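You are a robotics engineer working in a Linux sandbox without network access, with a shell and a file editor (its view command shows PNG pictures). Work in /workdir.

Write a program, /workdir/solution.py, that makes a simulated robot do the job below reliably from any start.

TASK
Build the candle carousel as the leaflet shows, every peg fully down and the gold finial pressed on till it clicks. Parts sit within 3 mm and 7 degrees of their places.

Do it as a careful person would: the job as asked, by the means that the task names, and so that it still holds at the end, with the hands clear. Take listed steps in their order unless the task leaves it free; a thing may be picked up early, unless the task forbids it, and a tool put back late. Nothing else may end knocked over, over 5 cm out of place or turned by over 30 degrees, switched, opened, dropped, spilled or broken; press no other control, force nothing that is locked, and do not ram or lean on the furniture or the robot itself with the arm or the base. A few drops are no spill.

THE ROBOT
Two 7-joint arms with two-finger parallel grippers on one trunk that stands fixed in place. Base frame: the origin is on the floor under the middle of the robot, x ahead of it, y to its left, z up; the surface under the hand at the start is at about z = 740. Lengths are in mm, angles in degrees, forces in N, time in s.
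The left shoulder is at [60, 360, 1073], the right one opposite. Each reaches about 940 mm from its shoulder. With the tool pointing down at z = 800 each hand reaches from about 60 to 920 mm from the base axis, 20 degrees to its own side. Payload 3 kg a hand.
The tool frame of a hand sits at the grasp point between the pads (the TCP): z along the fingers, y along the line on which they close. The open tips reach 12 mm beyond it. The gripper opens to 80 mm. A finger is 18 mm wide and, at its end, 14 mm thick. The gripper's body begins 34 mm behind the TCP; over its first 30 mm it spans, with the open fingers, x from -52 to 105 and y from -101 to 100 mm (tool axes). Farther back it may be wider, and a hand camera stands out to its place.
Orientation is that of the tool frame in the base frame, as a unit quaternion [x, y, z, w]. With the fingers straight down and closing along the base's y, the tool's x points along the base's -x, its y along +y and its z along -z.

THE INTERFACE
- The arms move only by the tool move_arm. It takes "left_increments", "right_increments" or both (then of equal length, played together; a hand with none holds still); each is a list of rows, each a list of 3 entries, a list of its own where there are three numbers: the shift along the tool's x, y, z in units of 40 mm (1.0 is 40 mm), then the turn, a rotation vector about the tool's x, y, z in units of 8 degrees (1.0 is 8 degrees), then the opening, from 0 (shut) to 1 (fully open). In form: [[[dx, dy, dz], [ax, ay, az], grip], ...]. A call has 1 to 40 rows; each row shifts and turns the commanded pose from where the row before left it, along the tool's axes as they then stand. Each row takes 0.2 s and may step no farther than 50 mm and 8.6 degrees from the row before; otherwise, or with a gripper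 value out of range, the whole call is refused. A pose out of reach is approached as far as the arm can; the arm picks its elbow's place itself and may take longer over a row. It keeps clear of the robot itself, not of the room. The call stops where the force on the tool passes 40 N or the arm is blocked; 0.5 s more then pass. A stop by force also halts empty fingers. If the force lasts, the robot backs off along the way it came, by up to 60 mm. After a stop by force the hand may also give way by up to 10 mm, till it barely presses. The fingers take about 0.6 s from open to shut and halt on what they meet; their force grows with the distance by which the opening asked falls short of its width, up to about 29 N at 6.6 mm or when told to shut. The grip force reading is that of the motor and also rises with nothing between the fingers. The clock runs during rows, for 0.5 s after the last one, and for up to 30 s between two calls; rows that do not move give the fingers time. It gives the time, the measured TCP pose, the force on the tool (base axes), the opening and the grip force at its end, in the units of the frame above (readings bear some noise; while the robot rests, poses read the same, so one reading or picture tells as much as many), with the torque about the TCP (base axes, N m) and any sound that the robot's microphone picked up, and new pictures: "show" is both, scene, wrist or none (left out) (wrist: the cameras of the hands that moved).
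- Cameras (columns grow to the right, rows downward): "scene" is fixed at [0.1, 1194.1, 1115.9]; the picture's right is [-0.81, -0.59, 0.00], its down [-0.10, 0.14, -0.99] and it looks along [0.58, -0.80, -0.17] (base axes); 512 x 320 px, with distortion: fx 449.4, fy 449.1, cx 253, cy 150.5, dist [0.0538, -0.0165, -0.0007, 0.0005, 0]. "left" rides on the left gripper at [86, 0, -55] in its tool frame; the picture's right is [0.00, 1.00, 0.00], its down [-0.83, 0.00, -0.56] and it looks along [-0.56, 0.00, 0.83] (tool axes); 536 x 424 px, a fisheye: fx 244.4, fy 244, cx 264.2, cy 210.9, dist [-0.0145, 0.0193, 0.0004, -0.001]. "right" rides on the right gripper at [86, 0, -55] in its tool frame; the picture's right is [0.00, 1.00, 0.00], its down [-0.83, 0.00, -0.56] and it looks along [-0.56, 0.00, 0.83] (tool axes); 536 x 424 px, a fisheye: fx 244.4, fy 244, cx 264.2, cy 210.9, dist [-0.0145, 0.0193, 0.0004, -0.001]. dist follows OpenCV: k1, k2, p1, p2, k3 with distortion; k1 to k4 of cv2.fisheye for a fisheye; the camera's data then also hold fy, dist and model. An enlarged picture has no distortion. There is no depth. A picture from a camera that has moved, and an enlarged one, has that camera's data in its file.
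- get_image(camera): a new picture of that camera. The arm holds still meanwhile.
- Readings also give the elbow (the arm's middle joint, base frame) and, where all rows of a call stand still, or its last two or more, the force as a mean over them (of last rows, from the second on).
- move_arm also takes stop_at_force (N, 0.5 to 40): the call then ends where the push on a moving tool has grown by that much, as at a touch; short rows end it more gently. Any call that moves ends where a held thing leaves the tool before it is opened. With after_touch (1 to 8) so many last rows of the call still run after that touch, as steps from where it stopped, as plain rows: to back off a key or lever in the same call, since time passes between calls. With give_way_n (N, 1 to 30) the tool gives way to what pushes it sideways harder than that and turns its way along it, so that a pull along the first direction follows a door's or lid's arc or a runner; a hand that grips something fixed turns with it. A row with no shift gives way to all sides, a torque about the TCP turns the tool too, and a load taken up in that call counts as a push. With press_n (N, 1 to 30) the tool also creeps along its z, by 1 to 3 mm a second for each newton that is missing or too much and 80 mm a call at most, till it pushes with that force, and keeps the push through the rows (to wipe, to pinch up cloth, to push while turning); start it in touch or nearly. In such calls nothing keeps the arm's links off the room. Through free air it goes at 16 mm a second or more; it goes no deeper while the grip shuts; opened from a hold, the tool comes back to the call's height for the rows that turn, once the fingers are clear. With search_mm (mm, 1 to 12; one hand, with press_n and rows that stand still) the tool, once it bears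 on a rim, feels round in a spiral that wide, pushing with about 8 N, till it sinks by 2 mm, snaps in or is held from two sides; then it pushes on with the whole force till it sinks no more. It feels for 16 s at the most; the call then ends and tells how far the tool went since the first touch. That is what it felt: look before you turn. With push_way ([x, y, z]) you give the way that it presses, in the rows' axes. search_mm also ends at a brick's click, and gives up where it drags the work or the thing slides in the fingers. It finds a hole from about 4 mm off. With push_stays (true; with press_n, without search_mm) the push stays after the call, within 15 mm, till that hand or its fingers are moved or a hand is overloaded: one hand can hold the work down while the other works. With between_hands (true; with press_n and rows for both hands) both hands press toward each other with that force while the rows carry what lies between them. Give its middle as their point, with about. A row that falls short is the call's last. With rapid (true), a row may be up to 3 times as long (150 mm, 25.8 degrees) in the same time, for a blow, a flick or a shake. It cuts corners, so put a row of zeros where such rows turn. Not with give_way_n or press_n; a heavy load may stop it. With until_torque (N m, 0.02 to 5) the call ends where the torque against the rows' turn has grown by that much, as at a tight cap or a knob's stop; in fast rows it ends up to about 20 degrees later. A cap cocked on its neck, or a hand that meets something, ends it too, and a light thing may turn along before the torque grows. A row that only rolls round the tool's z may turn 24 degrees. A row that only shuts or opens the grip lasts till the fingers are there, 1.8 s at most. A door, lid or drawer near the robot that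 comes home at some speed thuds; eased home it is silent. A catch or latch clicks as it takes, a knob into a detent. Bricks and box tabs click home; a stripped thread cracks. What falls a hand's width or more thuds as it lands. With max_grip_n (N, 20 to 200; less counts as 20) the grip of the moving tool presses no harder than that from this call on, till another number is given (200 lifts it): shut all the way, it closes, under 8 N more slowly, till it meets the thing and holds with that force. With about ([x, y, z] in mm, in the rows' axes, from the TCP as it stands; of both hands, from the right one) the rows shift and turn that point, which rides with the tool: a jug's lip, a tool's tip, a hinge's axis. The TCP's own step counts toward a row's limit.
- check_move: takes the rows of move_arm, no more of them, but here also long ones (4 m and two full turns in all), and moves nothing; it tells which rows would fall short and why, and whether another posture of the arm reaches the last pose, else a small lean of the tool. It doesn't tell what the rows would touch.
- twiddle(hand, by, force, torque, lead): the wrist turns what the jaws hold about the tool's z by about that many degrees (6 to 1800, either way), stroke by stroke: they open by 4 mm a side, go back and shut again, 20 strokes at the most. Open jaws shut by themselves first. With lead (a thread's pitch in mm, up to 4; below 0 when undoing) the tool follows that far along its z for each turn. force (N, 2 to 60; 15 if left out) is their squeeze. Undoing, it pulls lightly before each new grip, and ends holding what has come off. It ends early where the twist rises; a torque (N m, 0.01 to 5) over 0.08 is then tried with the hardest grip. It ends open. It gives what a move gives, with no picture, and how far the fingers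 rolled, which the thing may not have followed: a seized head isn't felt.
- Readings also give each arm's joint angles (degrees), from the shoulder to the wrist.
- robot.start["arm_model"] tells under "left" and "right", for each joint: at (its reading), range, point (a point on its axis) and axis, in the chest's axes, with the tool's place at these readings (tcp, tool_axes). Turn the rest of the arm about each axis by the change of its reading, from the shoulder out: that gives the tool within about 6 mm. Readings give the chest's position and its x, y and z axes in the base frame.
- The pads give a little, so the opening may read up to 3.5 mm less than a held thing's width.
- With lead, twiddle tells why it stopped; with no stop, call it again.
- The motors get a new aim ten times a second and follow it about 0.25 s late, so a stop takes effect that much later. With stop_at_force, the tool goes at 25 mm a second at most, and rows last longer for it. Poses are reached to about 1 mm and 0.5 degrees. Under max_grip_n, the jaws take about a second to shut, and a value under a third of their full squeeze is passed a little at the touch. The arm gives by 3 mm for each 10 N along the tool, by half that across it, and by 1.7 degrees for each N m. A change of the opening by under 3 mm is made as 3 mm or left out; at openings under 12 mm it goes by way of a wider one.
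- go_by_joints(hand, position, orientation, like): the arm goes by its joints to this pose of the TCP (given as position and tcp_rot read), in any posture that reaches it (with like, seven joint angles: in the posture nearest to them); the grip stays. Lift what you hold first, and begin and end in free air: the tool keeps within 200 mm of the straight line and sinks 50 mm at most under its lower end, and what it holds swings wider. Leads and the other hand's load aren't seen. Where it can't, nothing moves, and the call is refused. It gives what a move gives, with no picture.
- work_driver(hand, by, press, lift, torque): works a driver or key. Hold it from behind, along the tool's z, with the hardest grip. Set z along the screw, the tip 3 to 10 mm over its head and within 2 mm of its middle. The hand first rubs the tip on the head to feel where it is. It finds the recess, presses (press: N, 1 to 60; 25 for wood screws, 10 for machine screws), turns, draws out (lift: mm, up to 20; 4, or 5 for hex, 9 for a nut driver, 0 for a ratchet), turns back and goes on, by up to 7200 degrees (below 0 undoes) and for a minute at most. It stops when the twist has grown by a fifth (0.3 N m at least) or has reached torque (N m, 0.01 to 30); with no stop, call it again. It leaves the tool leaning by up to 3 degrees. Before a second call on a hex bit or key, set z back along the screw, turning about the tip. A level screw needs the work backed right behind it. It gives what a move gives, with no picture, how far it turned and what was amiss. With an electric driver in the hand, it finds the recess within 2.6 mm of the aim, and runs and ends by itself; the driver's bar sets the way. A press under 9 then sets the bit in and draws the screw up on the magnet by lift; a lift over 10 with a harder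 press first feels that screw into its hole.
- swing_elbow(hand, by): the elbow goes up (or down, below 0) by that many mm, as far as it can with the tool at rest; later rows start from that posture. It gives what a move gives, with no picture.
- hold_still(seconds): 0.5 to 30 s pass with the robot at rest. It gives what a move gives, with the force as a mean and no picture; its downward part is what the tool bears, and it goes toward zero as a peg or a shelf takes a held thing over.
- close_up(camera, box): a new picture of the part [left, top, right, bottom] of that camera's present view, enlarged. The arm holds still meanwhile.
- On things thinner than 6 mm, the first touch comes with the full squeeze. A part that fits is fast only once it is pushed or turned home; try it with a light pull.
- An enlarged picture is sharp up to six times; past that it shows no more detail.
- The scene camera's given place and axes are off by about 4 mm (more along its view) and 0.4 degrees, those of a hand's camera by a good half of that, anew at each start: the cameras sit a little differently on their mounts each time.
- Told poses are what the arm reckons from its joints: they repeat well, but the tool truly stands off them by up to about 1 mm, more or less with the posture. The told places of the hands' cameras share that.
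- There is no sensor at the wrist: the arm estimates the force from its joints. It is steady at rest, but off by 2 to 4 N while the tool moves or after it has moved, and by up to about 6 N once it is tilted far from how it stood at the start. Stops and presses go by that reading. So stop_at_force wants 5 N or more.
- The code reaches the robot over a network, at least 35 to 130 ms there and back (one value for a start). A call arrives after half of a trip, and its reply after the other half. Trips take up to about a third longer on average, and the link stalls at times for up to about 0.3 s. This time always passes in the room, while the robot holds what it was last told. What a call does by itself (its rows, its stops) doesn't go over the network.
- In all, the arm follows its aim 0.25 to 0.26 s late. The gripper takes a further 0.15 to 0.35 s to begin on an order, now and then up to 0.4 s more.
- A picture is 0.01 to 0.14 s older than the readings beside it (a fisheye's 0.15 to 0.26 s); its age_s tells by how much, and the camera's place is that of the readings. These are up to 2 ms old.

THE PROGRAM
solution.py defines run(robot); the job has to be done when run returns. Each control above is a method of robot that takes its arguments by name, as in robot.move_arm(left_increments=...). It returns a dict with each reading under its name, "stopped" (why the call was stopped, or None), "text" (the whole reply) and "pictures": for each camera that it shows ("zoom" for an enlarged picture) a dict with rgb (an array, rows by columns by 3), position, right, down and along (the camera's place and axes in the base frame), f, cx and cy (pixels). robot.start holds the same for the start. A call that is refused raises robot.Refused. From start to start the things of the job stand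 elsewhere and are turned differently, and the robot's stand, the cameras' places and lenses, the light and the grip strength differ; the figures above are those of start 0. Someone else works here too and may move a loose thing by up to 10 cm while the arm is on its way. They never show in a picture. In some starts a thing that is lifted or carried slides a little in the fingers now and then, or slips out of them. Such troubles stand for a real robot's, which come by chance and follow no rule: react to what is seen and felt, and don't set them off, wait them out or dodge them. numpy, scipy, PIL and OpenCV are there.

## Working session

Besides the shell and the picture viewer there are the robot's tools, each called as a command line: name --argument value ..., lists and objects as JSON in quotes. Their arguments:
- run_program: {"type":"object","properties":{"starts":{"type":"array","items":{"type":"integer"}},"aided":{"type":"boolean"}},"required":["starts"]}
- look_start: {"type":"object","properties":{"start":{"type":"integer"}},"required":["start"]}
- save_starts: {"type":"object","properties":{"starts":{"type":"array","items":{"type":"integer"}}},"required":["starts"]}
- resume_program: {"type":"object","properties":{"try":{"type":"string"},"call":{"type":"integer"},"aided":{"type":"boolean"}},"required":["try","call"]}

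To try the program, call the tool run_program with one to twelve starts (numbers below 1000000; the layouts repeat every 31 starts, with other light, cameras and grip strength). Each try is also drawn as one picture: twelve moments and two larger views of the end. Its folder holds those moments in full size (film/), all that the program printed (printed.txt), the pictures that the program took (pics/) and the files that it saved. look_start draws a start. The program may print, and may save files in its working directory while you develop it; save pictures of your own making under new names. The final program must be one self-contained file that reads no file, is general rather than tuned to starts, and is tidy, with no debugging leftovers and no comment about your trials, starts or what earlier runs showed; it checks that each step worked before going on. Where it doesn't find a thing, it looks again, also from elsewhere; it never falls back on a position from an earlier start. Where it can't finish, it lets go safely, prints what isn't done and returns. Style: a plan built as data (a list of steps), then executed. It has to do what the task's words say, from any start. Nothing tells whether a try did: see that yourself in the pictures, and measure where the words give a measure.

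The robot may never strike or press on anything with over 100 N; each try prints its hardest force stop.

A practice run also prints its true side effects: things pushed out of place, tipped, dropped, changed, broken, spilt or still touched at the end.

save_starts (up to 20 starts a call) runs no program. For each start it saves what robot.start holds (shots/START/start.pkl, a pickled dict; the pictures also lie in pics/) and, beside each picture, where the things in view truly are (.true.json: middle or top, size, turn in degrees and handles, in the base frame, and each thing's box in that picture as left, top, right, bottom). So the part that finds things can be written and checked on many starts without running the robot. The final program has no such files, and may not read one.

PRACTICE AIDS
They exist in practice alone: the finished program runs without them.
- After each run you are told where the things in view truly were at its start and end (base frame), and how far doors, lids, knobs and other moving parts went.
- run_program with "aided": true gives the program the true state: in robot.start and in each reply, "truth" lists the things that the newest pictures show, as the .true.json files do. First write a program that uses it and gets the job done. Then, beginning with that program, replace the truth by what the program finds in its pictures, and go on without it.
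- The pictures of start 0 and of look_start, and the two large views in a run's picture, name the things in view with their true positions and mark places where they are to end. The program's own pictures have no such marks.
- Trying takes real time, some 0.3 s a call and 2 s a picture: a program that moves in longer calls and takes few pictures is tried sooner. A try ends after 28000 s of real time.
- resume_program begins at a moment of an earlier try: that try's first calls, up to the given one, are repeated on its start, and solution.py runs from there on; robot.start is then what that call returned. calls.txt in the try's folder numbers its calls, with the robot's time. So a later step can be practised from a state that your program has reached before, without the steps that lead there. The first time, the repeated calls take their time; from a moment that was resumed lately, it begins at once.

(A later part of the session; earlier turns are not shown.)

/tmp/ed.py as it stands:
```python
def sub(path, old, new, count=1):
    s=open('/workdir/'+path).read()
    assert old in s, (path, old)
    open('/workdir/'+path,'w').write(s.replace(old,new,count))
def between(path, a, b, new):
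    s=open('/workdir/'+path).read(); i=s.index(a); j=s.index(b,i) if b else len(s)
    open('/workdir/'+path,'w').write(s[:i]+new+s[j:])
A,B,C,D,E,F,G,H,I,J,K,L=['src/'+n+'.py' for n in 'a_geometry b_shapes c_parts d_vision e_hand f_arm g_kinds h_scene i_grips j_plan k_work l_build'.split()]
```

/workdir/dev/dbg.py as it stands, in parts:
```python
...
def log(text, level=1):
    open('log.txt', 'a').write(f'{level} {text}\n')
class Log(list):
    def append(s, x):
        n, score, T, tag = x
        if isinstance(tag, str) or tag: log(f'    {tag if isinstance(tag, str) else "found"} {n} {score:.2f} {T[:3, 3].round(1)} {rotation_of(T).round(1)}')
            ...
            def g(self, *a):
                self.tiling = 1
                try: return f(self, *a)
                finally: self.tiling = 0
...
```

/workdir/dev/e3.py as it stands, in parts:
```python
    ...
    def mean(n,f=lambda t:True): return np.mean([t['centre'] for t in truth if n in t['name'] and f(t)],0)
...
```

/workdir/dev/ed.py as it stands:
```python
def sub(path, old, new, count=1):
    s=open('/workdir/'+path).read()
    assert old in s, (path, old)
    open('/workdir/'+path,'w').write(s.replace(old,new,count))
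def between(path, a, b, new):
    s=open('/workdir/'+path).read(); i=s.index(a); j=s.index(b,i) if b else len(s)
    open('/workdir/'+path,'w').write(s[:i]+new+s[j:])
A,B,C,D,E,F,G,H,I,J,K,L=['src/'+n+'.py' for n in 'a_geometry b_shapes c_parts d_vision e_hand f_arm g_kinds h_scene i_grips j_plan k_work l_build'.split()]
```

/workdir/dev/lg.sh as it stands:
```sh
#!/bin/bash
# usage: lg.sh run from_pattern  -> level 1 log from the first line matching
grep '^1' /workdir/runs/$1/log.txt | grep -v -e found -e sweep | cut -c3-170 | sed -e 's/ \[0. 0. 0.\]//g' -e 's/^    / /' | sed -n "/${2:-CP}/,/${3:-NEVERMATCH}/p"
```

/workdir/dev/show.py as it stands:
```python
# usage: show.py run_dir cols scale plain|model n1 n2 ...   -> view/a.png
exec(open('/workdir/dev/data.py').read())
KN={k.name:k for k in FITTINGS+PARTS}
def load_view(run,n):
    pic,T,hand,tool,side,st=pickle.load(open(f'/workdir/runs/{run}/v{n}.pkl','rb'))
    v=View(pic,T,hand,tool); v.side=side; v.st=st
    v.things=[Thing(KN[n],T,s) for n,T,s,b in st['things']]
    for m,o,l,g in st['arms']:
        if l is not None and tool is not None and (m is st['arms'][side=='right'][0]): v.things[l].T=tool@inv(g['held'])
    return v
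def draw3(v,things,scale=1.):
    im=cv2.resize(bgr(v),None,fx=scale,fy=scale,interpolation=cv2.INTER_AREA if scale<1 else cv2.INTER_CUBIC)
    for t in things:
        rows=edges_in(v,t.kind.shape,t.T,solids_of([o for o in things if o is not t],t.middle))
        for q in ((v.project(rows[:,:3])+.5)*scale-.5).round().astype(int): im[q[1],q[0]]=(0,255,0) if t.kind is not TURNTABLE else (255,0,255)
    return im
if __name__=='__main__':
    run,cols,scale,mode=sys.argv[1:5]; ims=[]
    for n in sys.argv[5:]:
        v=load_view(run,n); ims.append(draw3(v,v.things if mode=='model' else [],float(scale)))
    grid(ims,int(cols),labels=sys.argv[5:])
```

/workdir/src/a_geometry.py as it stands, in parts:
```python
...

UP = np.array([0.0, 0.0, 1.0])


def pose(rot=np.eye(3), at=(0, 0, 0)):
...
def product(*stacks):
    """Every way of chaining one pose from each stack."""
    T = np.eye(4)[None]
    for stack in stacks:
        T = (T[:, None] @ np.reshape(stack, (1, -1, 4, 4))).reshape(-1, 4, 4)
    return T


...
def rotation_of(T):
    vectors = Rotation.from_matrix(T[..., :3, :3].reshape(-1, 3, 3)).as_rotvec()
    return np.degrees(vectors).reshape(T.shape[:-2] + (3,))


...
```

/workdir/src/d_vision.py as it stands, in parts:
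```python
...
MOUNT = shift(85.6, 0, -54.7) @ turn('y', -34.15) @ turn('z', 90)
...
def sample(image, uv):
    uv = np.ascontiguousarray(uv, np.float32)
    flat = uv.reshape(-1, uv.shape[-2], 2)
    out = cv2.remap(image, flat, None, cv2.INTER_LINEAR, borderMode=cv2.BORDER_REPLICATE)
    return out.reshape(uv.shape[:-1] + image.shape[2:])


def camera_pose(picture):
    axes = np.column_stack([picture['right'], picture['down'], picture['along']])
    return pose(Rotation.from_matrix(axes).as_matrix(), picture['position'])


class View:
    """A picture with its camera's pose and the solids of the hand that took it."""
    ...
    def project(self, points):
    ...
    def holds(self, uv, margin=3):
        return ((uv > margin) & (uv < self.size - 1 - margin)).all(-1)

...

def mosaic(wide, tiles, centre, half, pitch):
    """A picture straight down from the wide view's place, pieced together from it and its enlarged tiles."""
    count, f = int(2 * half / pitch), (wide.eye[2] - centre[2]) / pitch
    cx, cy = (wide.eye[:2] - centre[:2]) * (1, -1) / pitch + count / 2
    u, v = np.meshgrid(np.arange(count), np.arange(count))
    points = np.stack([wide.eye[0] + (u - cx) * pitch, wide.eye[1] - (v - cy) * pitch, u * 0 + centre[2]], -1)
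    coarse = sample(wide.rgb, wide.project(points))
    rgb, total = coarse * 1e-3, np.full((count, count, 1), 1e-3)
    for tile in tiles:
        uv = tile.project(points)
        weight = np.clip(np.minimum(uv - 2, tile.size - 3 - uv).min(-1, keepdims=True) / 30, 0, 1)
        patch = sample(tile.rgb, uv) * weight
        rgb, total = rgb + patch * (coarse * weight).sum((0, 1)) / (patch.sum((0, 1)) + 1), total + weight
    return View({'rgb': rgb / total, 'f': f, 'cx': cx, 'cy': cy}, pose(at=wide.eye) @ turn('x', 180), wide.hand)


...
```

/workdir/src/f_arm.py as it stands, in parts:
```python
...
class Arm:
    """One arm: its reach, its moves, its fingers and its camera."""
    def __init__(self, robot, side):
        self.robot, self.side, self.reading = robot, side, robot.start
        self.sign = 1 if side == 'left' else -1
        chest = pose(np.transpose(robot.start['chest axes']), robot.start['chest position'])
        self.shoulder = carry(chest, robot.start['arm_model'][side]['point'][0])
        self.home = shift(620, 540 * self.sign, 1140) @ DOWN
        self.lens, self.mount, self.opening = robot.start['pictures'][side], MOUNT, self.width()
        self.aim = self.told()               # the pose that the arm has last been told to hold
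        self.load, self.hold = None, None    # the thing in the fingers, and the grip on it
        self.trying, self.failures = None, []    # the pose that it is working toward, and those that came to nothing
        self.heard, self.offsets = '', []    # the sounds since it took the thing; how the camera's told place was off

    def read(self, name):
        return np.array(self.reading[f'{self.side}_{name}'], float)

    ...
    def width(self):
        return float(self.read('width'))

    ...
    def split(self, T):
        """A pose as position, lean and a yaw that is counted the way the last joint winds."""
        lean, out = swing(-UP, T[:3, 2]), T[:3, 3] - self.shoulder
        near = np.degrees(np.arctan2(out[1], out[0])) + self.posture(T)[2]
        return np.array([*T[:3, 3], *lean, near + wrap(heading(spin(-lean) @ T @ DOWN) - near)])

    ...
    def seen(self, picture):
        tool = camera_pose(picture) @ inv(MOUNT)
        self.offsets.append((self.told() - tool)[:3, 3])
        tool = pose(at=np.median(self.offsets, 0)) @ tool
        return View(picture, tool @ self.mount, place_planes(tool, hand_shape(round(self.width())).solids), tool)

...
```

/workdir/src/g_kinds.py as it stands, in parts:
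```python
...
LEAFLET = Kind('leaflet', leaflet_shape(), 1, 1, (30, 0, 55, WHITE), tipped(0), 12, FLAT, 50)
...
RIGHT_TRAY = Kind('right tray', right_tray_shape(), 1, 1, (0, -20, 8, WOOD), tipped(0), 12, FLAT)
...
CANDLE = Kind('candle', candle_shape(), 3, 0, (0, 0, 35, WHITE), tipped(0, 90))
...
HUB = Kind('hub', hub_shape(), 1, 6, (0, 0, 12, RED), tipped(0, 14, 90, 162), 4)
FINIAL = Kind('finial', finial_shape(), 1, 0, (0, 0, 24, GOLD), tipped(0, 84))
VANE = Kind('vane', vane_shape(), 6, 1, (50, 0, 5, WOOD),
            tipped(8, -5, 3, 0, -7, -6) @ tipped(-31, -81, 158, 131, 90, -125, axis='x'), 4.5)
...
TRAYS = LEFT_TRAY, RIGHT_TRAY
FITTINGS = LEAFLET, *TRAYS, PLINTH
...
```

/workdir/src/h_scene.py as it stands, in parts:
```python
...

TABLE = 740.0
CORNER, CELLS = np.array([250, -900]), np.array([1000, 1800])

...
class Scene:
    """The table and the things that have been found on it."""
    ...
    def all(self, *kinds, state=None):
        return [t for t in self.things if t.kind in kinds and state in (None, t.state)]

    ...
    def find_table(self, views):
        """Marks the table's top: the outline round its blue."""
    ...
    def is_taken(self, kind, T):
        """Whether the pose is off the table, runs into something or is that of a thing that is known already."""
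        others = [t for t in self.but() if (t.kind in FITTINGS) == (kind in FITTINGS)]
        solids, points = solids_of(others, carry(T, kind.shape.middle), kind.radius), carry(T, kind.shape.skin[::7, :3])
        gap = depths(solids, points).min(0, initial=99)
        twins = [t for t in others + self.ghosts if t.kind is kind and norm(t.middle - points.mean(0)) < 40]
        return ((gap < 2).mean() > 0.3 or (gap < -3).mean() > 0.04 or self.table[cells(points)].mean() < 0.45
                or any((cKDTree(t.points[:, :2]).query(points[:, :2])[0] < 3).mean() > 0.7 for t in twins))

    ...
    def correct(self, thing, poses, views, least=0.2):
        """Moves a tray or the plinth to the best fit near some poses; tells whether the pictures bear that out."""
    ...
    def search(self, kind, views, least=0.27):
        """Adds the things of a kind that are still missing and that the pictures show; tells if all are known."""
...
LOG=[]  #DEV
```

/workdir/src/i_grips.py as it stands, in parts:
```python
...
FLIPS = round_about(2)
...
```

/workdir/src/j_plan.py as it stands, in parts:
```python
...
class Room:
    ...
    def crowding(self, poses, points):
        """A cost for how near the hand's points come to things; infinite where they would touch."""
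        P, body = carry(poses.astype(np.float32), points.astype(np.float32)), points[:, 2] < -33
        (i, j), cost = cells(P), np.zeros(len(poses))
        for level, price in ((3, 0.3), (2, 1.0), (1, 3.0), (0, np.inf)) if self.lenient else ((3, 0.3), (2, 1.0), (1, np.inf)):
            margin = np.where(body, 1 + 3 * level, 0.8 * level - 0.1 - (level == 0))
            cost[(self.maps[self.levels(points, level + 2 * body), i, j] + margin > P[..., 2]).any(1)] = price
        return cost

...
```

```bash
cd /workdir; cat > dev/t_wb.py <<'EOF'
exec(open('/workdir/dev/data.py').read())
import glob,os
def stats(v):
    light,rg,bg=v.colour
    return rg,bg
rows=[]
for f in sorted(glob.glob('/workdir/shots/*/start.pkl'))+sorted(glob.glob('/workdir/runs/02[3-9]*/start.pkl')):
    st=pickle.load(open(f,'rb')); out=[]
    for side in ('left','right'):
        p=st['pictures'][side]; v=View(p,camera_pose(p))
        pts=np.dstack([*(np.mgrid[560:900:4,-600:600:4]),np.full((85,300),740.)]).reshape(-1,3)
        uv=v.project(pts); ok=v.holds(uv)
        rgb=sample(cv2.GaussianBlur(v.rgb,(0,0),1.5),uv[ok][None])[0]
        L=np.log(rgb+10); rg,bg=L[:,0]-L[:,1],L[:,2]-L[:,1]; d=bg-rg
        top=d>np.percentile(d,85); 
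        c=np.median(rgb[top],0); m=(d>np.median(d[top])-.08)&(d<np.median(d[top])+.08); c=np.median(rgb[m],0)
        wood=(d<np.median(d[m])-.5)&(d>np.median(d[m])-.9)&(bg>-.5)&(rg<.4)
        out+=[np.median(rg[m]),np.median(bg[m]),c[1],m.mean(),np.median(rg[wood])-np.median(rg[m]),np.median(bg[wood])-np.median(bg[m])]
    print(f.split('/')[-2].ljust(12),np.array(out).round(2))
EOF
timeout 300 python3 dev/t_wb.py
```

```text
0            [ -0.18   0.14 149.62   0.34   0.33  -0.42  -0.14   0.14 156.39   0.34   0.33  -0.42]
1            [ -0.14   0.12 153.55   0.33   0.32  -0.42  -0.14   0.12 164.93   0.33   0.3   -0.4 ]
10           [ -0.15   0.13 155.85   0.38   0.33  -0.43  -0.15   0.15 155.9    0.34   0.33  -0.42]
11           [ -0.1    0.13 148.28   0.36   0.33  -0.42  -0.15   0.11 133.89   0.38   0.34  -0.43]
12           [ -0.18   0.16 127.56   0.35   0.34  -0.42  -0.1    0.12 136.9    0.38   0.35  -0.43]
13           [ -0.16   0.14 148.27   0.39   0.32  -0.41  -0.14   0.13 151.75   0.36   0.32  -0.42]
14           [ -0.07   0.12 162.77   0.34   0.31  -0.41  -0.09   0.12 151.24   0.37   0.33  -0.42]
15           [ -0.14   0.13 120.6    0.43   0.34  -0.42  -0.17   0.14 133.88   0.39   0.34  -0.43]
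16           [ -0.14   0.13 146.66   0.36   0.31  -0.41  -0.13   0.11 156.27   0.33   0.32  -0.42]
17           [ -0.19   0.17 154.46   0.37   0.34  -0.42  -0.15   0.15 145.75   0.3    0.34  -0.42]
18           [ -0.17   0.17 162.69   0.43   0.32  -0.41  -0.16   0.14 124.26   0.37   0.33  -0.42]
19           [ -0.11   0.11 160.68   0.35   0.32  -0.42  -0.13   0.13 140.49   0.37   0.33  -0.42]
2            [ -0.12   0.15 159.61   0.3    0.33  -0.42  -0.19   0.15 136.95   0.34   0.34  -0.42]
20           [ -0.13   0.13 126.61   0.32   0.33  -0.42  -0.16   0.17 132.54   0.38   0.34  -0.41]
21           [ -0.15   0.13 132.12   0.4    0.33  -0.41  -0.14   0.14 141.81   0.33   0.31  -0.39]
22           [ -0.14   0.14 140.41   0.34   0.33  -0.42  -0.13   0.12 143.66   0.35   0.33  -0.43]
23           [ -0.14   0.14 128.2    0.41   0.34  -0.42  -0.09   0.1  151.75   0.27   0.32  -0.4 ]
24           [ -0.13   0.18 162.55   0.3    0.31  -0.41  -0.2    0.2  163.29   0.34   0.33  -0.41]
25           [ -0.17   0.16 160.24   0.39   0.33  -0.41  -0.17   0.16 140.11   0.4    0.34  -0.42]
26           [ -0.09   0.11 149.05   0.37   0.33  -0.42  -0.13   0.13 133.96   0.37   0.34  -0.42]
27           [ -0.15   0.15 144.99   0.38   0.32  -0.41  -0.18   0.15 181.91   0.38   0.3   -0.41]
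28           [ -0.18   0.17 152.08   0.41   0.31  -0.41  -0.14   0.14 199.85   0.31   0.24  -0.41]
29           [ -0.17   0.15 186.06   0.21   0.29  -0.38  -0.18   0.16 151.65   0.32   0.32  -0.42]
3            [ -0.13   0.15 154.06   0.32   0.31  -0.41  -0.14   0.13 155.39   0.36   0.33  -0.42]
30           [ -0.12   0.12 148.75   0.35   0.33  -0.42  -0.15   0.11 132.9    0.4    0.34  -0.42]
4            [ -0.18   0.19 157.35   0.37   0.33  -0.42  -0.14   0.15 173.45   0.38   0.32  -0.42]
5            [ -0.16   0.15 146.53   0.37   0.34  -0.42  -0.18   0.15 139.58   0.41   0.35  -0.42]
6            [ -0.14   0.14 152.66   0.36   0.32  -0.42  -0.12   0.13 130.65   0.42   0.35  -0.43]
7            [ -0.2    0.19 140.25   0.4    0.34  -0.42  -0.21   0.19 155.11   0.34   0.33  -0.42]
8            [ -0.14   0.16 154.85   0.34   0.33  -0.42  -0.17   0.16 149.53   0.31   0.33  -0.42]
9            [ -0.09   0.09 161.58   0.43   0.32  -0.41  -0.17   0.15 111.54   0.45   0.35  -0.43]
023_start0   [ -0.18   0.14 149.62   0.34   0.33  -0.42  -0.14   0.14 156.38   0.34   0.33  -0.42]
023_start28  [ -0.18   0.17 152.08   0.41   0.31  -0.41  -0.14   0.14 199.85   0.31   0.24  -0.41]
023_start3   [ -0.13   0.15 154.06   0.32   0.31  -0.41  -0.14   0.13 155.39   0.36   0.33  -0.42]
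024_start33  [ -0.08   0.1  156.35   0.3    0.32  -0.42  -0.17   0.13 121.27   0.33   0.34  -0.42]
024_start42  [ -0.15   0.12 152.97   0.42   0.34  -0.42  -0.15   0.14 129.72   0.36   0.34  -0.43]
024_start54  [ -0.17   0.16 152.88   0.41   0.34  -0.42  -0.18   0.18 135.09   0.36   0.34  -0.42]
025_start32  [ -0.12   0.12 145.39   0.4    0.32  -0.42  -0.03   0.07 132.38   0.39   0.33  -0.42]
025_start35  [ -0.13   0.14 161.     0.36   0.31  -0.41  -0.13   0.12 144.59   0.39   0.32  -0.42]
025_start37  [ -0.15   0.13 145.5    0.41   0.33  -0.42  -0.19   0.17 140.39   0.4    0.35  -0.43]
025_start41  [ -0.13   0.14 153.48   0.45   0.34  -0.42  -0.15   0.16 153.74   0.42   0.34  -0.42]
025_start52  [ -0.14   0.15 160.38   0.4    0.32  -0.41  -0.21   0.18 151.29   0.38   0.32  -0.42]
025_start64  [ -0.13   0.15 152.61   0.3    0.33  -0.42  -0.16   0.18 102.45   0.34   0.34  -0.42]
```

```bash
cd /workdir; cat > /tmp/e.py <<'EOF'
exec(open('/workdir/dev/ed.py').read())
sub(H,"TABLE = 740.0\n","")
sub(A,"UP = np.array([0.0, 0.0, 1.0])\n","UP = np.array([0.0, 0.0, 1.0])\nTABLE = 740.0    # the height of the table's top\n")
sub(D,"np.float32)\n\n\nWAYS = 8\n","np.float32)\nWAYS = 8    # into how many directions edges are sorted\n")
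sub(D,'''def mosaic(wide''','''def white_balance(picture):
    """The gains for red, green and blue that give the table in a picture its true blue."""
    view = View(picture, camera_pose(picture))
    uv = view.project(np.mgrid[560:900:4, -600:600:4, TABLE:TABLE + 1].reshape(3, -1).T)
    logs = np.log(sample(cv2.GaussianBlur(view.rgb, (0, 0), 1.5), uv[view.holds(uv)][None])[0] + 10)
    blueness = logs[:, 2] - logs[:, 0]
    table = np.median(logs[np.abs(blueness - np.percentile(blueness, 92)) < 0.08], 0)
    return np.exp((-0.145, 0, 0.14) - table + table[1]).astype(np.float32)


def mosaic(wide''')
sub(F,"""self.mount, self.opening = robot.start['pictures'][side], MOUNT, self.width()
""","""self.mount, self.opening = robot.start['pictures'][side], MOUNT, self.width()
        self.gains = white_balance(self.lens)
""")
sub(F,"""        tool = camera_pose(picture) @ inv(MOUNT)
""","""        picture = {**picture, 'rgb': np.minimum(picture['rgb'] * self.gains, 255 * self.gains.min())}
        tool = camera_pose(picture) @ inv(MOUNT)
""")
sub(H,"if (t.kind in FITTINGS) == (kind in FITTINGS)]","if (t.kind in FITTINGS) == (kind in FITTINGS) or t.kind is LEAFLET]")
EOF
python3 /tmp/e.py; cat dev/lib.py; cat > dev/t_wb2.py <<'EOF'
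exec(open('/workdir/dev/show.py').read().split("if __name__")[0])
import sys
from PIL import Image
run=sys.argv[1]
class R: start=pickle.load(open(f'/workdir/runs/{run}/start.pkl','rb'))
arms={k:Arm(R,k) for k in ('left','right')}
print({k:a.gains for k,a in arms.items()})
def pic(n,cam):
    d=json.load(open(f'/workdir/runs/{run}/pics/{n}_{cam}.json')); d['rgb']=np.array(Image.open(f'/workdir/runs/{run}/pics/{n}_{cam}.png').convert('RGB')); return d
print(json.load(open(f'/workdir/runs/{run}/pics/005_left.json')).keys(), R.start['pictures']['left'].keys())
sc=Scene(); views=[]
for n,k in (('005','left'),('011','right')):
    a=arms[k]; p={**R.start['pictures'][k],**pic(n,k)}
    p['rgb']=np.minimum(p['rgb']*a.gains,255*a.gains.min())
    views.append(mosaic(View(p,camera_pose(p)),[],np.array([700,270*a.sign,TABLE+8]),540,1.5))
sc.find_table(views); xs,ys=np.nonzero(sc.table); print(xs.min()+250,xs.max()+250,ys.min()-900,ys.max()-900,sc.table.sum())
for kind in FITTINGS: print(kind.name,sc.search(kind,views,.15))
vs=[]
for n in ('22s','29s'):
  pass
import glob; print(sorted(glob.glob(f'/workdir/runs/{run}/v*s.pkl'))[:8])
for n in sys.argv[2:]:
    v=load_view(run,n); g=arms[v.side].gains; vs.append(View({**v.picture,'rgb':np.minimum(v.picture['rgb']*g,255*g.min())},v.T,v.hand))
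board=sorted(sc.all(*TRAYS),key=lambda t:t.T[1,3])[0]; board.kind=RIGHT_TRAY; sc.correct(board,product(board.T,FLIPS),vs)
for kind in (HUB,FINIAL,CANDLE,VANE): sc.search(kind,vs)
for r in LOG: 
    if r[3] is not False: print(r[0],round(r[1],2),r[2][:3,3],rotation_of(r[2]))
EOF
timeout 600 python3 dev/t_wb2.py 025_start32 19s 26s
```

```text
import glob,pickle,json,sys,time
for _f in sorted(glob.glob('/workdir/src/[a-y]_*.py')):
    exec(compile(open(_f).read(),_f,'exec'))
def draw(view,items,solids=None,scale=1.0,im=None):
    if im is None: im=cv2.resize(np.ascontiguousarray(view.picture['rgb'][...,::-1]),None,fx=scale,fy=scale,interpolation=cv2.INTER_CUBIC)
    for shape,T in items:
        rows=shape.outline(carry(inv(T),view.eye)); P=carry(T,rows[:,:3])
        S=place_planes(T,shape.solids)
        if solids is not None: S=np.concatenate([S,solids])
        for u in view.project(P[view.visible(P,S)]):
            q=((u+.5)*scale-.5).round().astype(int); im[q[1],q[0]]=(0,255,0); im[min(q[1]+1,im.shape[0]-1),q[0]]=(255,0,255)
    return im
def grid(ims,cols,path='/workdir/view/a.png',flip=True,labels=None):
    H=max(i.shape[0] for i in ims);W=max(i.shape[1] for i in ims)
    M=np.zeros(((len(ims)+cols-1)//cols*H,cols*W,3),np.uint8)
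    for k,i in enumerate(ims):
        i=np.ascontiguousarray(i[::-1,::-1] if flip else i)
        if labels: cv2.putText(i,str(labels[k]),(3,14),0,.45,(0,255,255),1)
        M[k//cols*H:k//cols*H+i.shape[0],k%cols*W:k%cols*W+i.shape[1]]=i
    cv2.imwrite(path,M)
np.set_printoptions(precision=2,suppress=True,linewidth=150)
{'left': array([0.97, 1.  , 1.03], dtype=float32), 'right': array([0.89, 1.  , 1.06], dtype=float32)}
dict_keys(['position', 'right', 'down', 'along', 'f', 'cx', 'cy', 'fy', 'dist', 'model', 'age_s']) dict_keys(['position', 'right', 'down', 'along', 'f', 'cx', 'cy', 'fy', 'dist', 'model', 'age_s', 'rgb'])
538 1248 -612 602 853412
leaflet True
left tray True
right tray True
plinth True
['/workdir/runs/025_start32/v19s.pkl', '/workdir/runs/025_start32/v250s.pkl', '/workdir/runs/025_start32/v257s.pkl', '/workdir/runs/025_start32/v26s.pkl', '/workdir/runs/025_start32/v35s.pkl', '/workdir/runs/025_start32/v373s.pkl', '/workdir/runs/025_start32/v380s.pkl', '/workdir/runs/025_start32/v42s.pkl']
leaflet 0.46 [930.6   22.42 737.84] [-0.04  0.28 -0.61]
left tray 0.36 [749.8  269.26 741.35] [ 0.87  0.13 -2.37]
right tray 0.31 [ 738.12 -315.95  741.23] [-0.23  0.65 -2.74]
plinth 0.54 [682.02 -19.63 739.49] [-0.22 -0.2  11.26]
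right tray 0.38 [ 739.19 -316.36  741.14] [ 0.1   0.74 -2.53]
hub 0.73 [ 821.53 -396.95  747.21] [  0.25   0.53 153.44]
finial 0.54 [ 735.67 -417.81  755.2 ] [ 27.3   80.57 -41.57]
candle 0.65 [ 671.47 -374.36  750.05] [-0.05  0.74  1.37]
candle 0.64 [ 721.43 -376.    749.6 ] [-0.03  0.64 -3.84]
candle 0.57 [ 621.62 -369.51  750.88] [ 0.11  0.61 -7.43]
vane 0.67 [ 768.36 -207.1   764.57] [  2.02   3.11 -92.14]
vane 0.67 [ 669.19 -202.96  765.94] [  2.03   3.26 -92.35]
vane 0.64 [ 818.19 -209.33  763.96] [  1.9    3.21 -92.43]
vane 0.64 [ 718.45 -205.06  765.31] [  2.08   3.15 -92.2 ]
vane 0.59 [ 868.12 -211.47  763.35] [  2.09   3.1  -91.88]
vane 0.1 [ 618.6  -201.32  766.74] [  1.92   2.92 -92.32]
vane 0.64 [ 596.07 -174.15  750.72] [ -18.07   33.04 -105.37]
```

```bash
cd /workdir; dev/lg.sh 025_start37 "CP 4[6-9]. fetch" | grep -v -e ' base ' -e JOINTS | cut -c1-150 | head -120
```

```text
CP 474 fetch ['vane']  real 1397
 review vane 0.79 [ 540.1 -357.   760.5] [ -12.6   42.6 -103.2]
 again vane 0.80 [ 540.  -356.9  760. ] [ -13.5   43.4 -103. ]
CP 479 take  right vane at [ 523. -407.  753.] tilt 19 twist 22 w9 firm True [23.  0. 13.] real 1413
 grip w8.5 vane 0.58 [-0.8  0.1  4.7] [ 0.2  1.3 -0.2]
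CP 486 set_in ['vane'] [606.  81. 893.] tilt 1 blind 0.0 real 1424
 grip w8.5 vane 0.67 [-0.  -0.  -0.1] [-0.1 -0.1 -0. ]
 down 0.0 0.0  vane 0.59 [-0.3  0.3 -0. ]
 grip w8.5 vane 0.59 [-0.  -0.3  0. ] [-1.   0.1  0.3]
 seated vane 0.63 [0.1 0.6 0.4] [ 0.7 -4.8  0.2]
CP 500 fetch ['vane']  real 1467
CP 500 unwind   real 1467
 TROUBLE the left hand did not get to its place 0.00
CP 506 fetch ['vane']  real 1479
 review vane 0.69 [ 567.2 -171.9  755.4] [-57.8 -53.2  76.6]
 again vane 0.69 [ 567.3 -171.9  755.6] [-57.9 -53.1  76.8]
CP 514 take  right vane at [ 565. -119.  755.] tilt 20 twist 28 w2 firm False [ 86.   -12.12  -2.3 ] real 1500
 grip w2.2 vane 0.61 [ 0.  -6.1 -4. ] [ 2.1 -2.2  3.1]
CP 521 hand_over   real 1511
 grip w2.2 vane 0.60 [-0.   0.1  0.1] [-0.4  0.1 -0. ]
 meeting vane 0.74 [-2.6 -0.9 -1. ] [ 1.6 -4.9 -4. ]
 grip w8.9 vane 0.72 [ 1.8 -0.1  3.7] [-0.4  3.9 -0. ]
CP 535 lay_down   real 1546
CP 542 fetch ['vane']  real 1569
 review vane 0.37 [604.3 293.2 786.9] [-8.1 19.8 35.9]
 again vane 0.68 [604.8 294.  753.6] [-76.7 -29.3  24.6]
 review vane 0.66 [605.1 294.9 752.7] [-74.8 -28.7  25.4]
 again vane 0.67 [601.  303.4 755.6] [98.4 25.9 30.5]
CP 552 take  left vane at [646. 330. 761.] tilt 31 twist 10 w2 firm False [86.   12.12 11.7 ] real 1600
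 grip w2.2 vane 0.47 [ 3.6 -0.1 -0.4] [ 1.6 -2.3  4.1]
CP 559 hand_over   real 1613
 grip w2.2 vane 0.49 [ 0.  -0.1 -0.1] [-0.3 -0.1  0.1]
 meeting vane 0.36 [0.7 2.8 0.8] [-2.6 -2.2  0.6]
 grip w9.2 vane 0.60 [-3.9  0.1 -1.1] [-1.   3.2 -0.4]
CP 573 lay_down   real 1644
CP 580 fetch ['vane']  real 1668
 review vane 0.33 [ 698.  -306.6  826.1] [-55.8  14.4  92.8]
 again vane 0.33 [ 698.  -306.6  826.1] [-55.8  14.4  92.8]
 turned over vane 0.00 [ 694.  -302.2  830.3] [ 86.  100.7 -16.3]
 TROUBLE a vane is not where it was 0.00
CP 585 look_for   real 1678
CP 585 scan   real 1678
 correct right tray 0.60 [ 625.  -246.9  740.2] [0.4 0.1 6.5]
CP 599 fetch ['vane']  real 1713
 review vane 0.25 [ 724.5 -240.3  755. ] [ 55.9 -88.4 -75.2]
 again vane 0.75 [ 686.8 -334.4  759.3] [-8.9 -9.5 84.7]
 turned over vane 0.00 [ 686.5 -334.5  764.1] [126.1 115.5  11.8]
 review vane 0.59 [ 687.3 -330.9  760.8] [126.  115.   11.4]
 again vane 0.69 [ 686.  -329.3  759.6] [-16.2  -5.4  82.6]
CP 609 take  right vane at [ 690. -281.  763.] tilt 26 twist 0 w9 firm True [23.75  0.   11.85] real 1753
 grip w7.8 vane 0.61 [ 3.4  0.3 -0.2] [-179.9    1.     1.3]
CP 617 lay_down  [ 572. -387.  754.] z [-0.37  0.05 -0.93] real 1769
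CP 623 fetch ['vane']  real 1784
 review vane 0.59 [ 573.2 -388.1  758.4] [ 115.1 -111.9  -37.4]
 again vane 0.69 [ 566.  -383.2  757.6] [-18.2  29.2 -86. ]
 turned over vane 0.00 [ 573.1 -386.2  759.8] [ 112.5 -110.5  -38.7]
CP 628 take  right vane at [ 570. -438.  750.] tilt 18 twist 0 w10 firm False [  0.    -0.   -15.42] real 1793
 grip w9.2 vane 0.66 [-0.8  2.7 -0.7] [ 2.1 -0.9 -2.2]
CP 635 lay_down  [ 702. -207.  762.] z [-0.37  0.05 -0.93] real 1805
CP 640 fetch ['vane']  real 1815
 review vane 0.52 [ 703.  -207.4  760.3] [ 119.3 -122.4  -15.2]
 again vane 0.68 [ 708.6 -201.4  759.3] [-10.6  10.3 -90.2]
 review vane 0.28 [ 699.9 -203.5  764.5] [  7.9  -5.9 -83.2]
 again vane 0.81 [ 700.1 -198.1  759.3] [ -9.3   9.6 -90.2]
 turned over vane 0.00 [ 701.5 -199.3  767.3] [ 118.6 -120.2  -14.6]
CP 651 take  right vane at [ 700. -252.  764.] tilt 14 twist 0 w10 firm False [  0.   -0.  -13.5] real 1852
 TROUBLE the fingers missed a vane 0.00
CP 658 fetch ['vane']  real 1871
 review vane 0.45 [ 698.5 -206.4  767. ] [-126.4  126.6    2.8]
 again vane 0.79 [ 697.2 -205.2  759.3] [ -9.4  10.2 -90.1]
 turned over vane 0.00 [ 701.2 -208.3  758.7] [ 118.2 -121.3  -10.2]
CP 663 take  right vane at [ 699. -261.  757.] tilt 27 twist 0 w10 firm False [  0.    -0.   -15.42] real 1886
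 grip w9.2 vane 0.67 [ 0.4 -2.4  3.5] [-2.9  0.2 -0.1]
CP 670 hand_over   real 1900
 grip w9.2 vane 0.66 [0.2 0.7 0.1] [-1.9  0.5  0.6]
 meeting vane 0.69 [-2.5 -2.6 -2.4] [ 2.6 -1.   0.9]
 grip w8.1 vane 0.73 [ 0.1 -0.1 -0. ] [-0.2 -0.1  0.1]
CP 684 set_in ['vane'] [638.  85. 893.] tilt 8 blind 0.1 real 1934
CP 684 unwind   real 1934
 grip w8.1 vane 0.56 [ 0.  0. -0.] [-0.   0.1 -0.1]
 down 0.0 0.0  vane 13.79 [ 1.  -0.1 -0. ]
 grip w8.1 vane 0.38 [ 0.   0.2 -0.1] [ 0.5 -0.1 -0.2]
 touch ray [ 0.41 -0.18 -0.89] vane 3.77 [-2.1 -0.2 -0.4]
 down 0.0 0.0  vane 0.89 [-0.7  0.5 -0. ]
 grip w8.1 vane 0.51 [-0. -0. -0.] [-0.2  0.   0. ]
 seated vane 0.62 [0.4 0.8 1.5] [-1.   1.8 -0.4]
CP 704 fetch ['vane']  real 1999
 review vane 0.83 [ 529.6 -218.2  762.8] [-26.8 -45.6 160.2]
 again vane 0.83 [ 529.6 -218.2  762.8] [-26.8 -45.6 160.2]
CP 709 take  left vane at [ 479. -206.  753.] tilt 23 twist 16 w9 firm True [13.  0. 13.] real 2014
 grip w8.1 vane 0.75 [ 0.9 -0.1  0.4] [-1.1 -1.5 -0.2]
CP 716 set_in ['vane'] [621.  74. 893.] tilt 2 blind 0.0 real 2028
 grip w8.1 vane 0.63 [ 0. -0. -0.] [ 0.  -0.   0.1]
 down 0.0 0.0  vane -0.43 [ 0.4 -0.  -0. ]
 grip w8.1 vane 0.59 [0.  0.1 0. ] [0.3 0.1 0. ]
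 seated vane 0.61 [ 0.1 -0.  -0.1] [ 4.6 -0.3  0.2]
CP 728 inspect   real 2072
 inspect 1.00 finial 0.67 [-0.1  0.1 -1.2] [-0.   0.3 -0. ]
 inspect 0.69 candle 0.42 [ 0.1 -0.4 -0.4] [0.2 0.5 0. ]
 inspect 0.69 candle 0.69 [-3.2  1.4  1.8] [ 0.8  4.6 -3.2]
 inspect 0.69 candle 0.54 [-0.5 -0.5 -0.3] [-0.4  0.2  0. ]
 inspect 0.90 vane 0.62 [-0.2  0.2 -0.2] [ 0.2 -0.4 -0.1]
 inspect 0.90 vane 0.68 [ 0.1 -0.1 -0.5] [-1.1 -0.4 -0.1]
 inspect 0.90 vane 0.60 [-0.4 -0.3 -0.1] [-1.  -0.3  0.1]
 inspect 0.90 vane 0.62 [ 0.  -0.  -0.3] [-0.7 -0.2  0. ]
 inspect 0.90 vane 0.57 [-0.2  0.   0.1] [-0.2 -0.1  0.1]
 inspect 0.90 vane 0.62 [-0.4 -0.3  0. ] [-0.8 -0.2  0.1]
CP 733 true_up   real 2084
 heading lean 2.5 hub 1.68
CP 737 shove ['hub', 'finial']  real 2095
CP 752 put_away   real 2132
```

```bash
cd /workdir; cat dev/t_plan.py; cat dev/par.sh
```

```text
exec(open('dev/t_find.py').read().split("if __name__")[0])
def place_plinth(sc,arms):
    pl=sc.all(PLINTH)[0]
    if 'plinth_move' in globals(): pl.T=plinth_move(sc,arms)@pl.T; return
    p=pl.T[:2,3]; mid=np.mean([t.T[1,3] for t in sc.all(LEFT_TRAY,RIGHT_TRAY)]); y=np.clip(0,mid-50,mid+50); pl.T[:2,3]=min(p[0],60+np.sqrt(720**2-(360+abs(y))**2)),y
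def simulate(sc,arms,s,stop=None):
    place_plinth(sc,arms); pl=sc.all(PLINTH)[0]
    line=f'{s} {pl.T[:2,3].round()} h{heading(pl.T)%120:.0f}:'; t0=time.time()
    for step in STEPS:
        line+=f' | {step.kind.name[:4]}'; n=0
        while things:=sc.all(step.kind,state='loose'):
            if stop and stop(step,things): return step,things
            P=Planner(sc,arms,step); G=P.choose(things); seat=None; n+=1
            if G is None and n<step.kind.count+6 and (mv:=P.tray_move(tray:=sc.all(RIGHT_TRAY)[0],things)) is not None:
                line+=f' SLIDE{mv[:2,3]}'
                for o in sc.carried_by(tray): o.T=mv@o.T
                continue
            if G is None and n<step.kind.count+6:
                for o in sc.beside(things):
                    Q=Planner(sc,arms,step_of(o)); H=Q.choose([o],None,True)
                    if H:
                        arm=H.arm; arm.load,arm.hold,o.state=o,H.grip.copy(),'held'; Q=Planner(sc,arms,step_of(o)); T=Q.laying(arm); T=Q.laying(arm,anyhow=True) if T is None else T
                        arm.load=None; line+=f' CLEAR {o.kind.name}{T[:2,3].round()}t{angle(T[:3,2],UP):.0f}'; o.T,o.state=surfaced(o.kind,raised(T,-12),T[:3,3]+1000*UP,sc.but()),'loose'; break
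                else: H=None
                if H: continue
            if G and n<step.kind.count+6:
                t=G.thing; arm=G.arm; arm.load,arm.hold,t.state=t,G.grip.copy(),'held'
                line+=f' {arm.side[0]}{angle(G.tool[:3,2],-UP):.0f}'+(f'w{G.grip["width"]}' if step.kind in (VANE,SNOWMAN) else '')+(f'r{apart(G.grip["tool"],G.grip["held"])[1]:.0f}' if apart(G.grip["tool"],G.grip["held"])[1]>1 else '')+('^' if step.kind is VANE and t.T[2,2]<.99 else '')+('' if G.grip['firm'] else '~')
                P=Planner(sc,arms,step); T=None
                for _ in range(3):
                    seat=P.seat_for(arm,G.seat)
                    if seat is not None:
                        line+=f'/{angle((seat@arm.hold["held"])[:3,2],-UP):.0f}'+('B' if blindness(step,arm.hold)>1 else ''); break
                    T=P.laying(arm,True)
                    if T is not None: break
                    way=P.handover(arm)
                    if way is None: T=P.laying(arm,False); line+='!' if T is not None else '!!'; T=P.laying(arm,anyhow=True) if T is None else T; break
                    arm.load=None; arm=arms[arm is arms[0]]; arm.load,arm.hold=t,way[1]; line+=f'>H{way[1]["width"]}'
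                arm.load=None
                if seat is None:
                    if T is not None:
                        line+=f'>L{T[:2,3].round()}'; t.T,t.state=surfaced(t.kind,raised(T,-12),T[:3,3]+1000*UP,sc.but()),'loose'; continue
                    line+='>STUCK'; seat=P.seats[0]
            else:
                t=things[0]; seat=P.seats[0]; line+=f' NONE{t.middle.round()}t{angle(t.T[:3,2],UP):.0f}'
            t.T=seat; t.state='built'; t.base=sc.all(step.base)[0]
    print(line,f'{time.time()-t0:.0f}s',flush=True)
if __name__=='__main__':
  for s in map(int,sys.argv[1:]):
    simulate(load_scene(f'/tmp/scene{s}.pkl'),[arm_of(s,k) for k in ('left','right')],s)
#!/bin/bash
# usage: par.sh script starts...   (two processes)
cd /workdir; export OMP_NUM_THREADS=1; f=$1; shift; a=(); b=(); i=0
for s in "$@"; do if ((i++%2)); then b+=($s); else a+=($s); fi; done
timeout 560 python3 $f "${a[@]}" > /tmp/p1.txt 2>&1 & timeout 560 python3 $f "${b[@]}" > /tmp/p2.txt 2>&1; wait; cat /tmp/p1.txt /tmp/p2.txt
```

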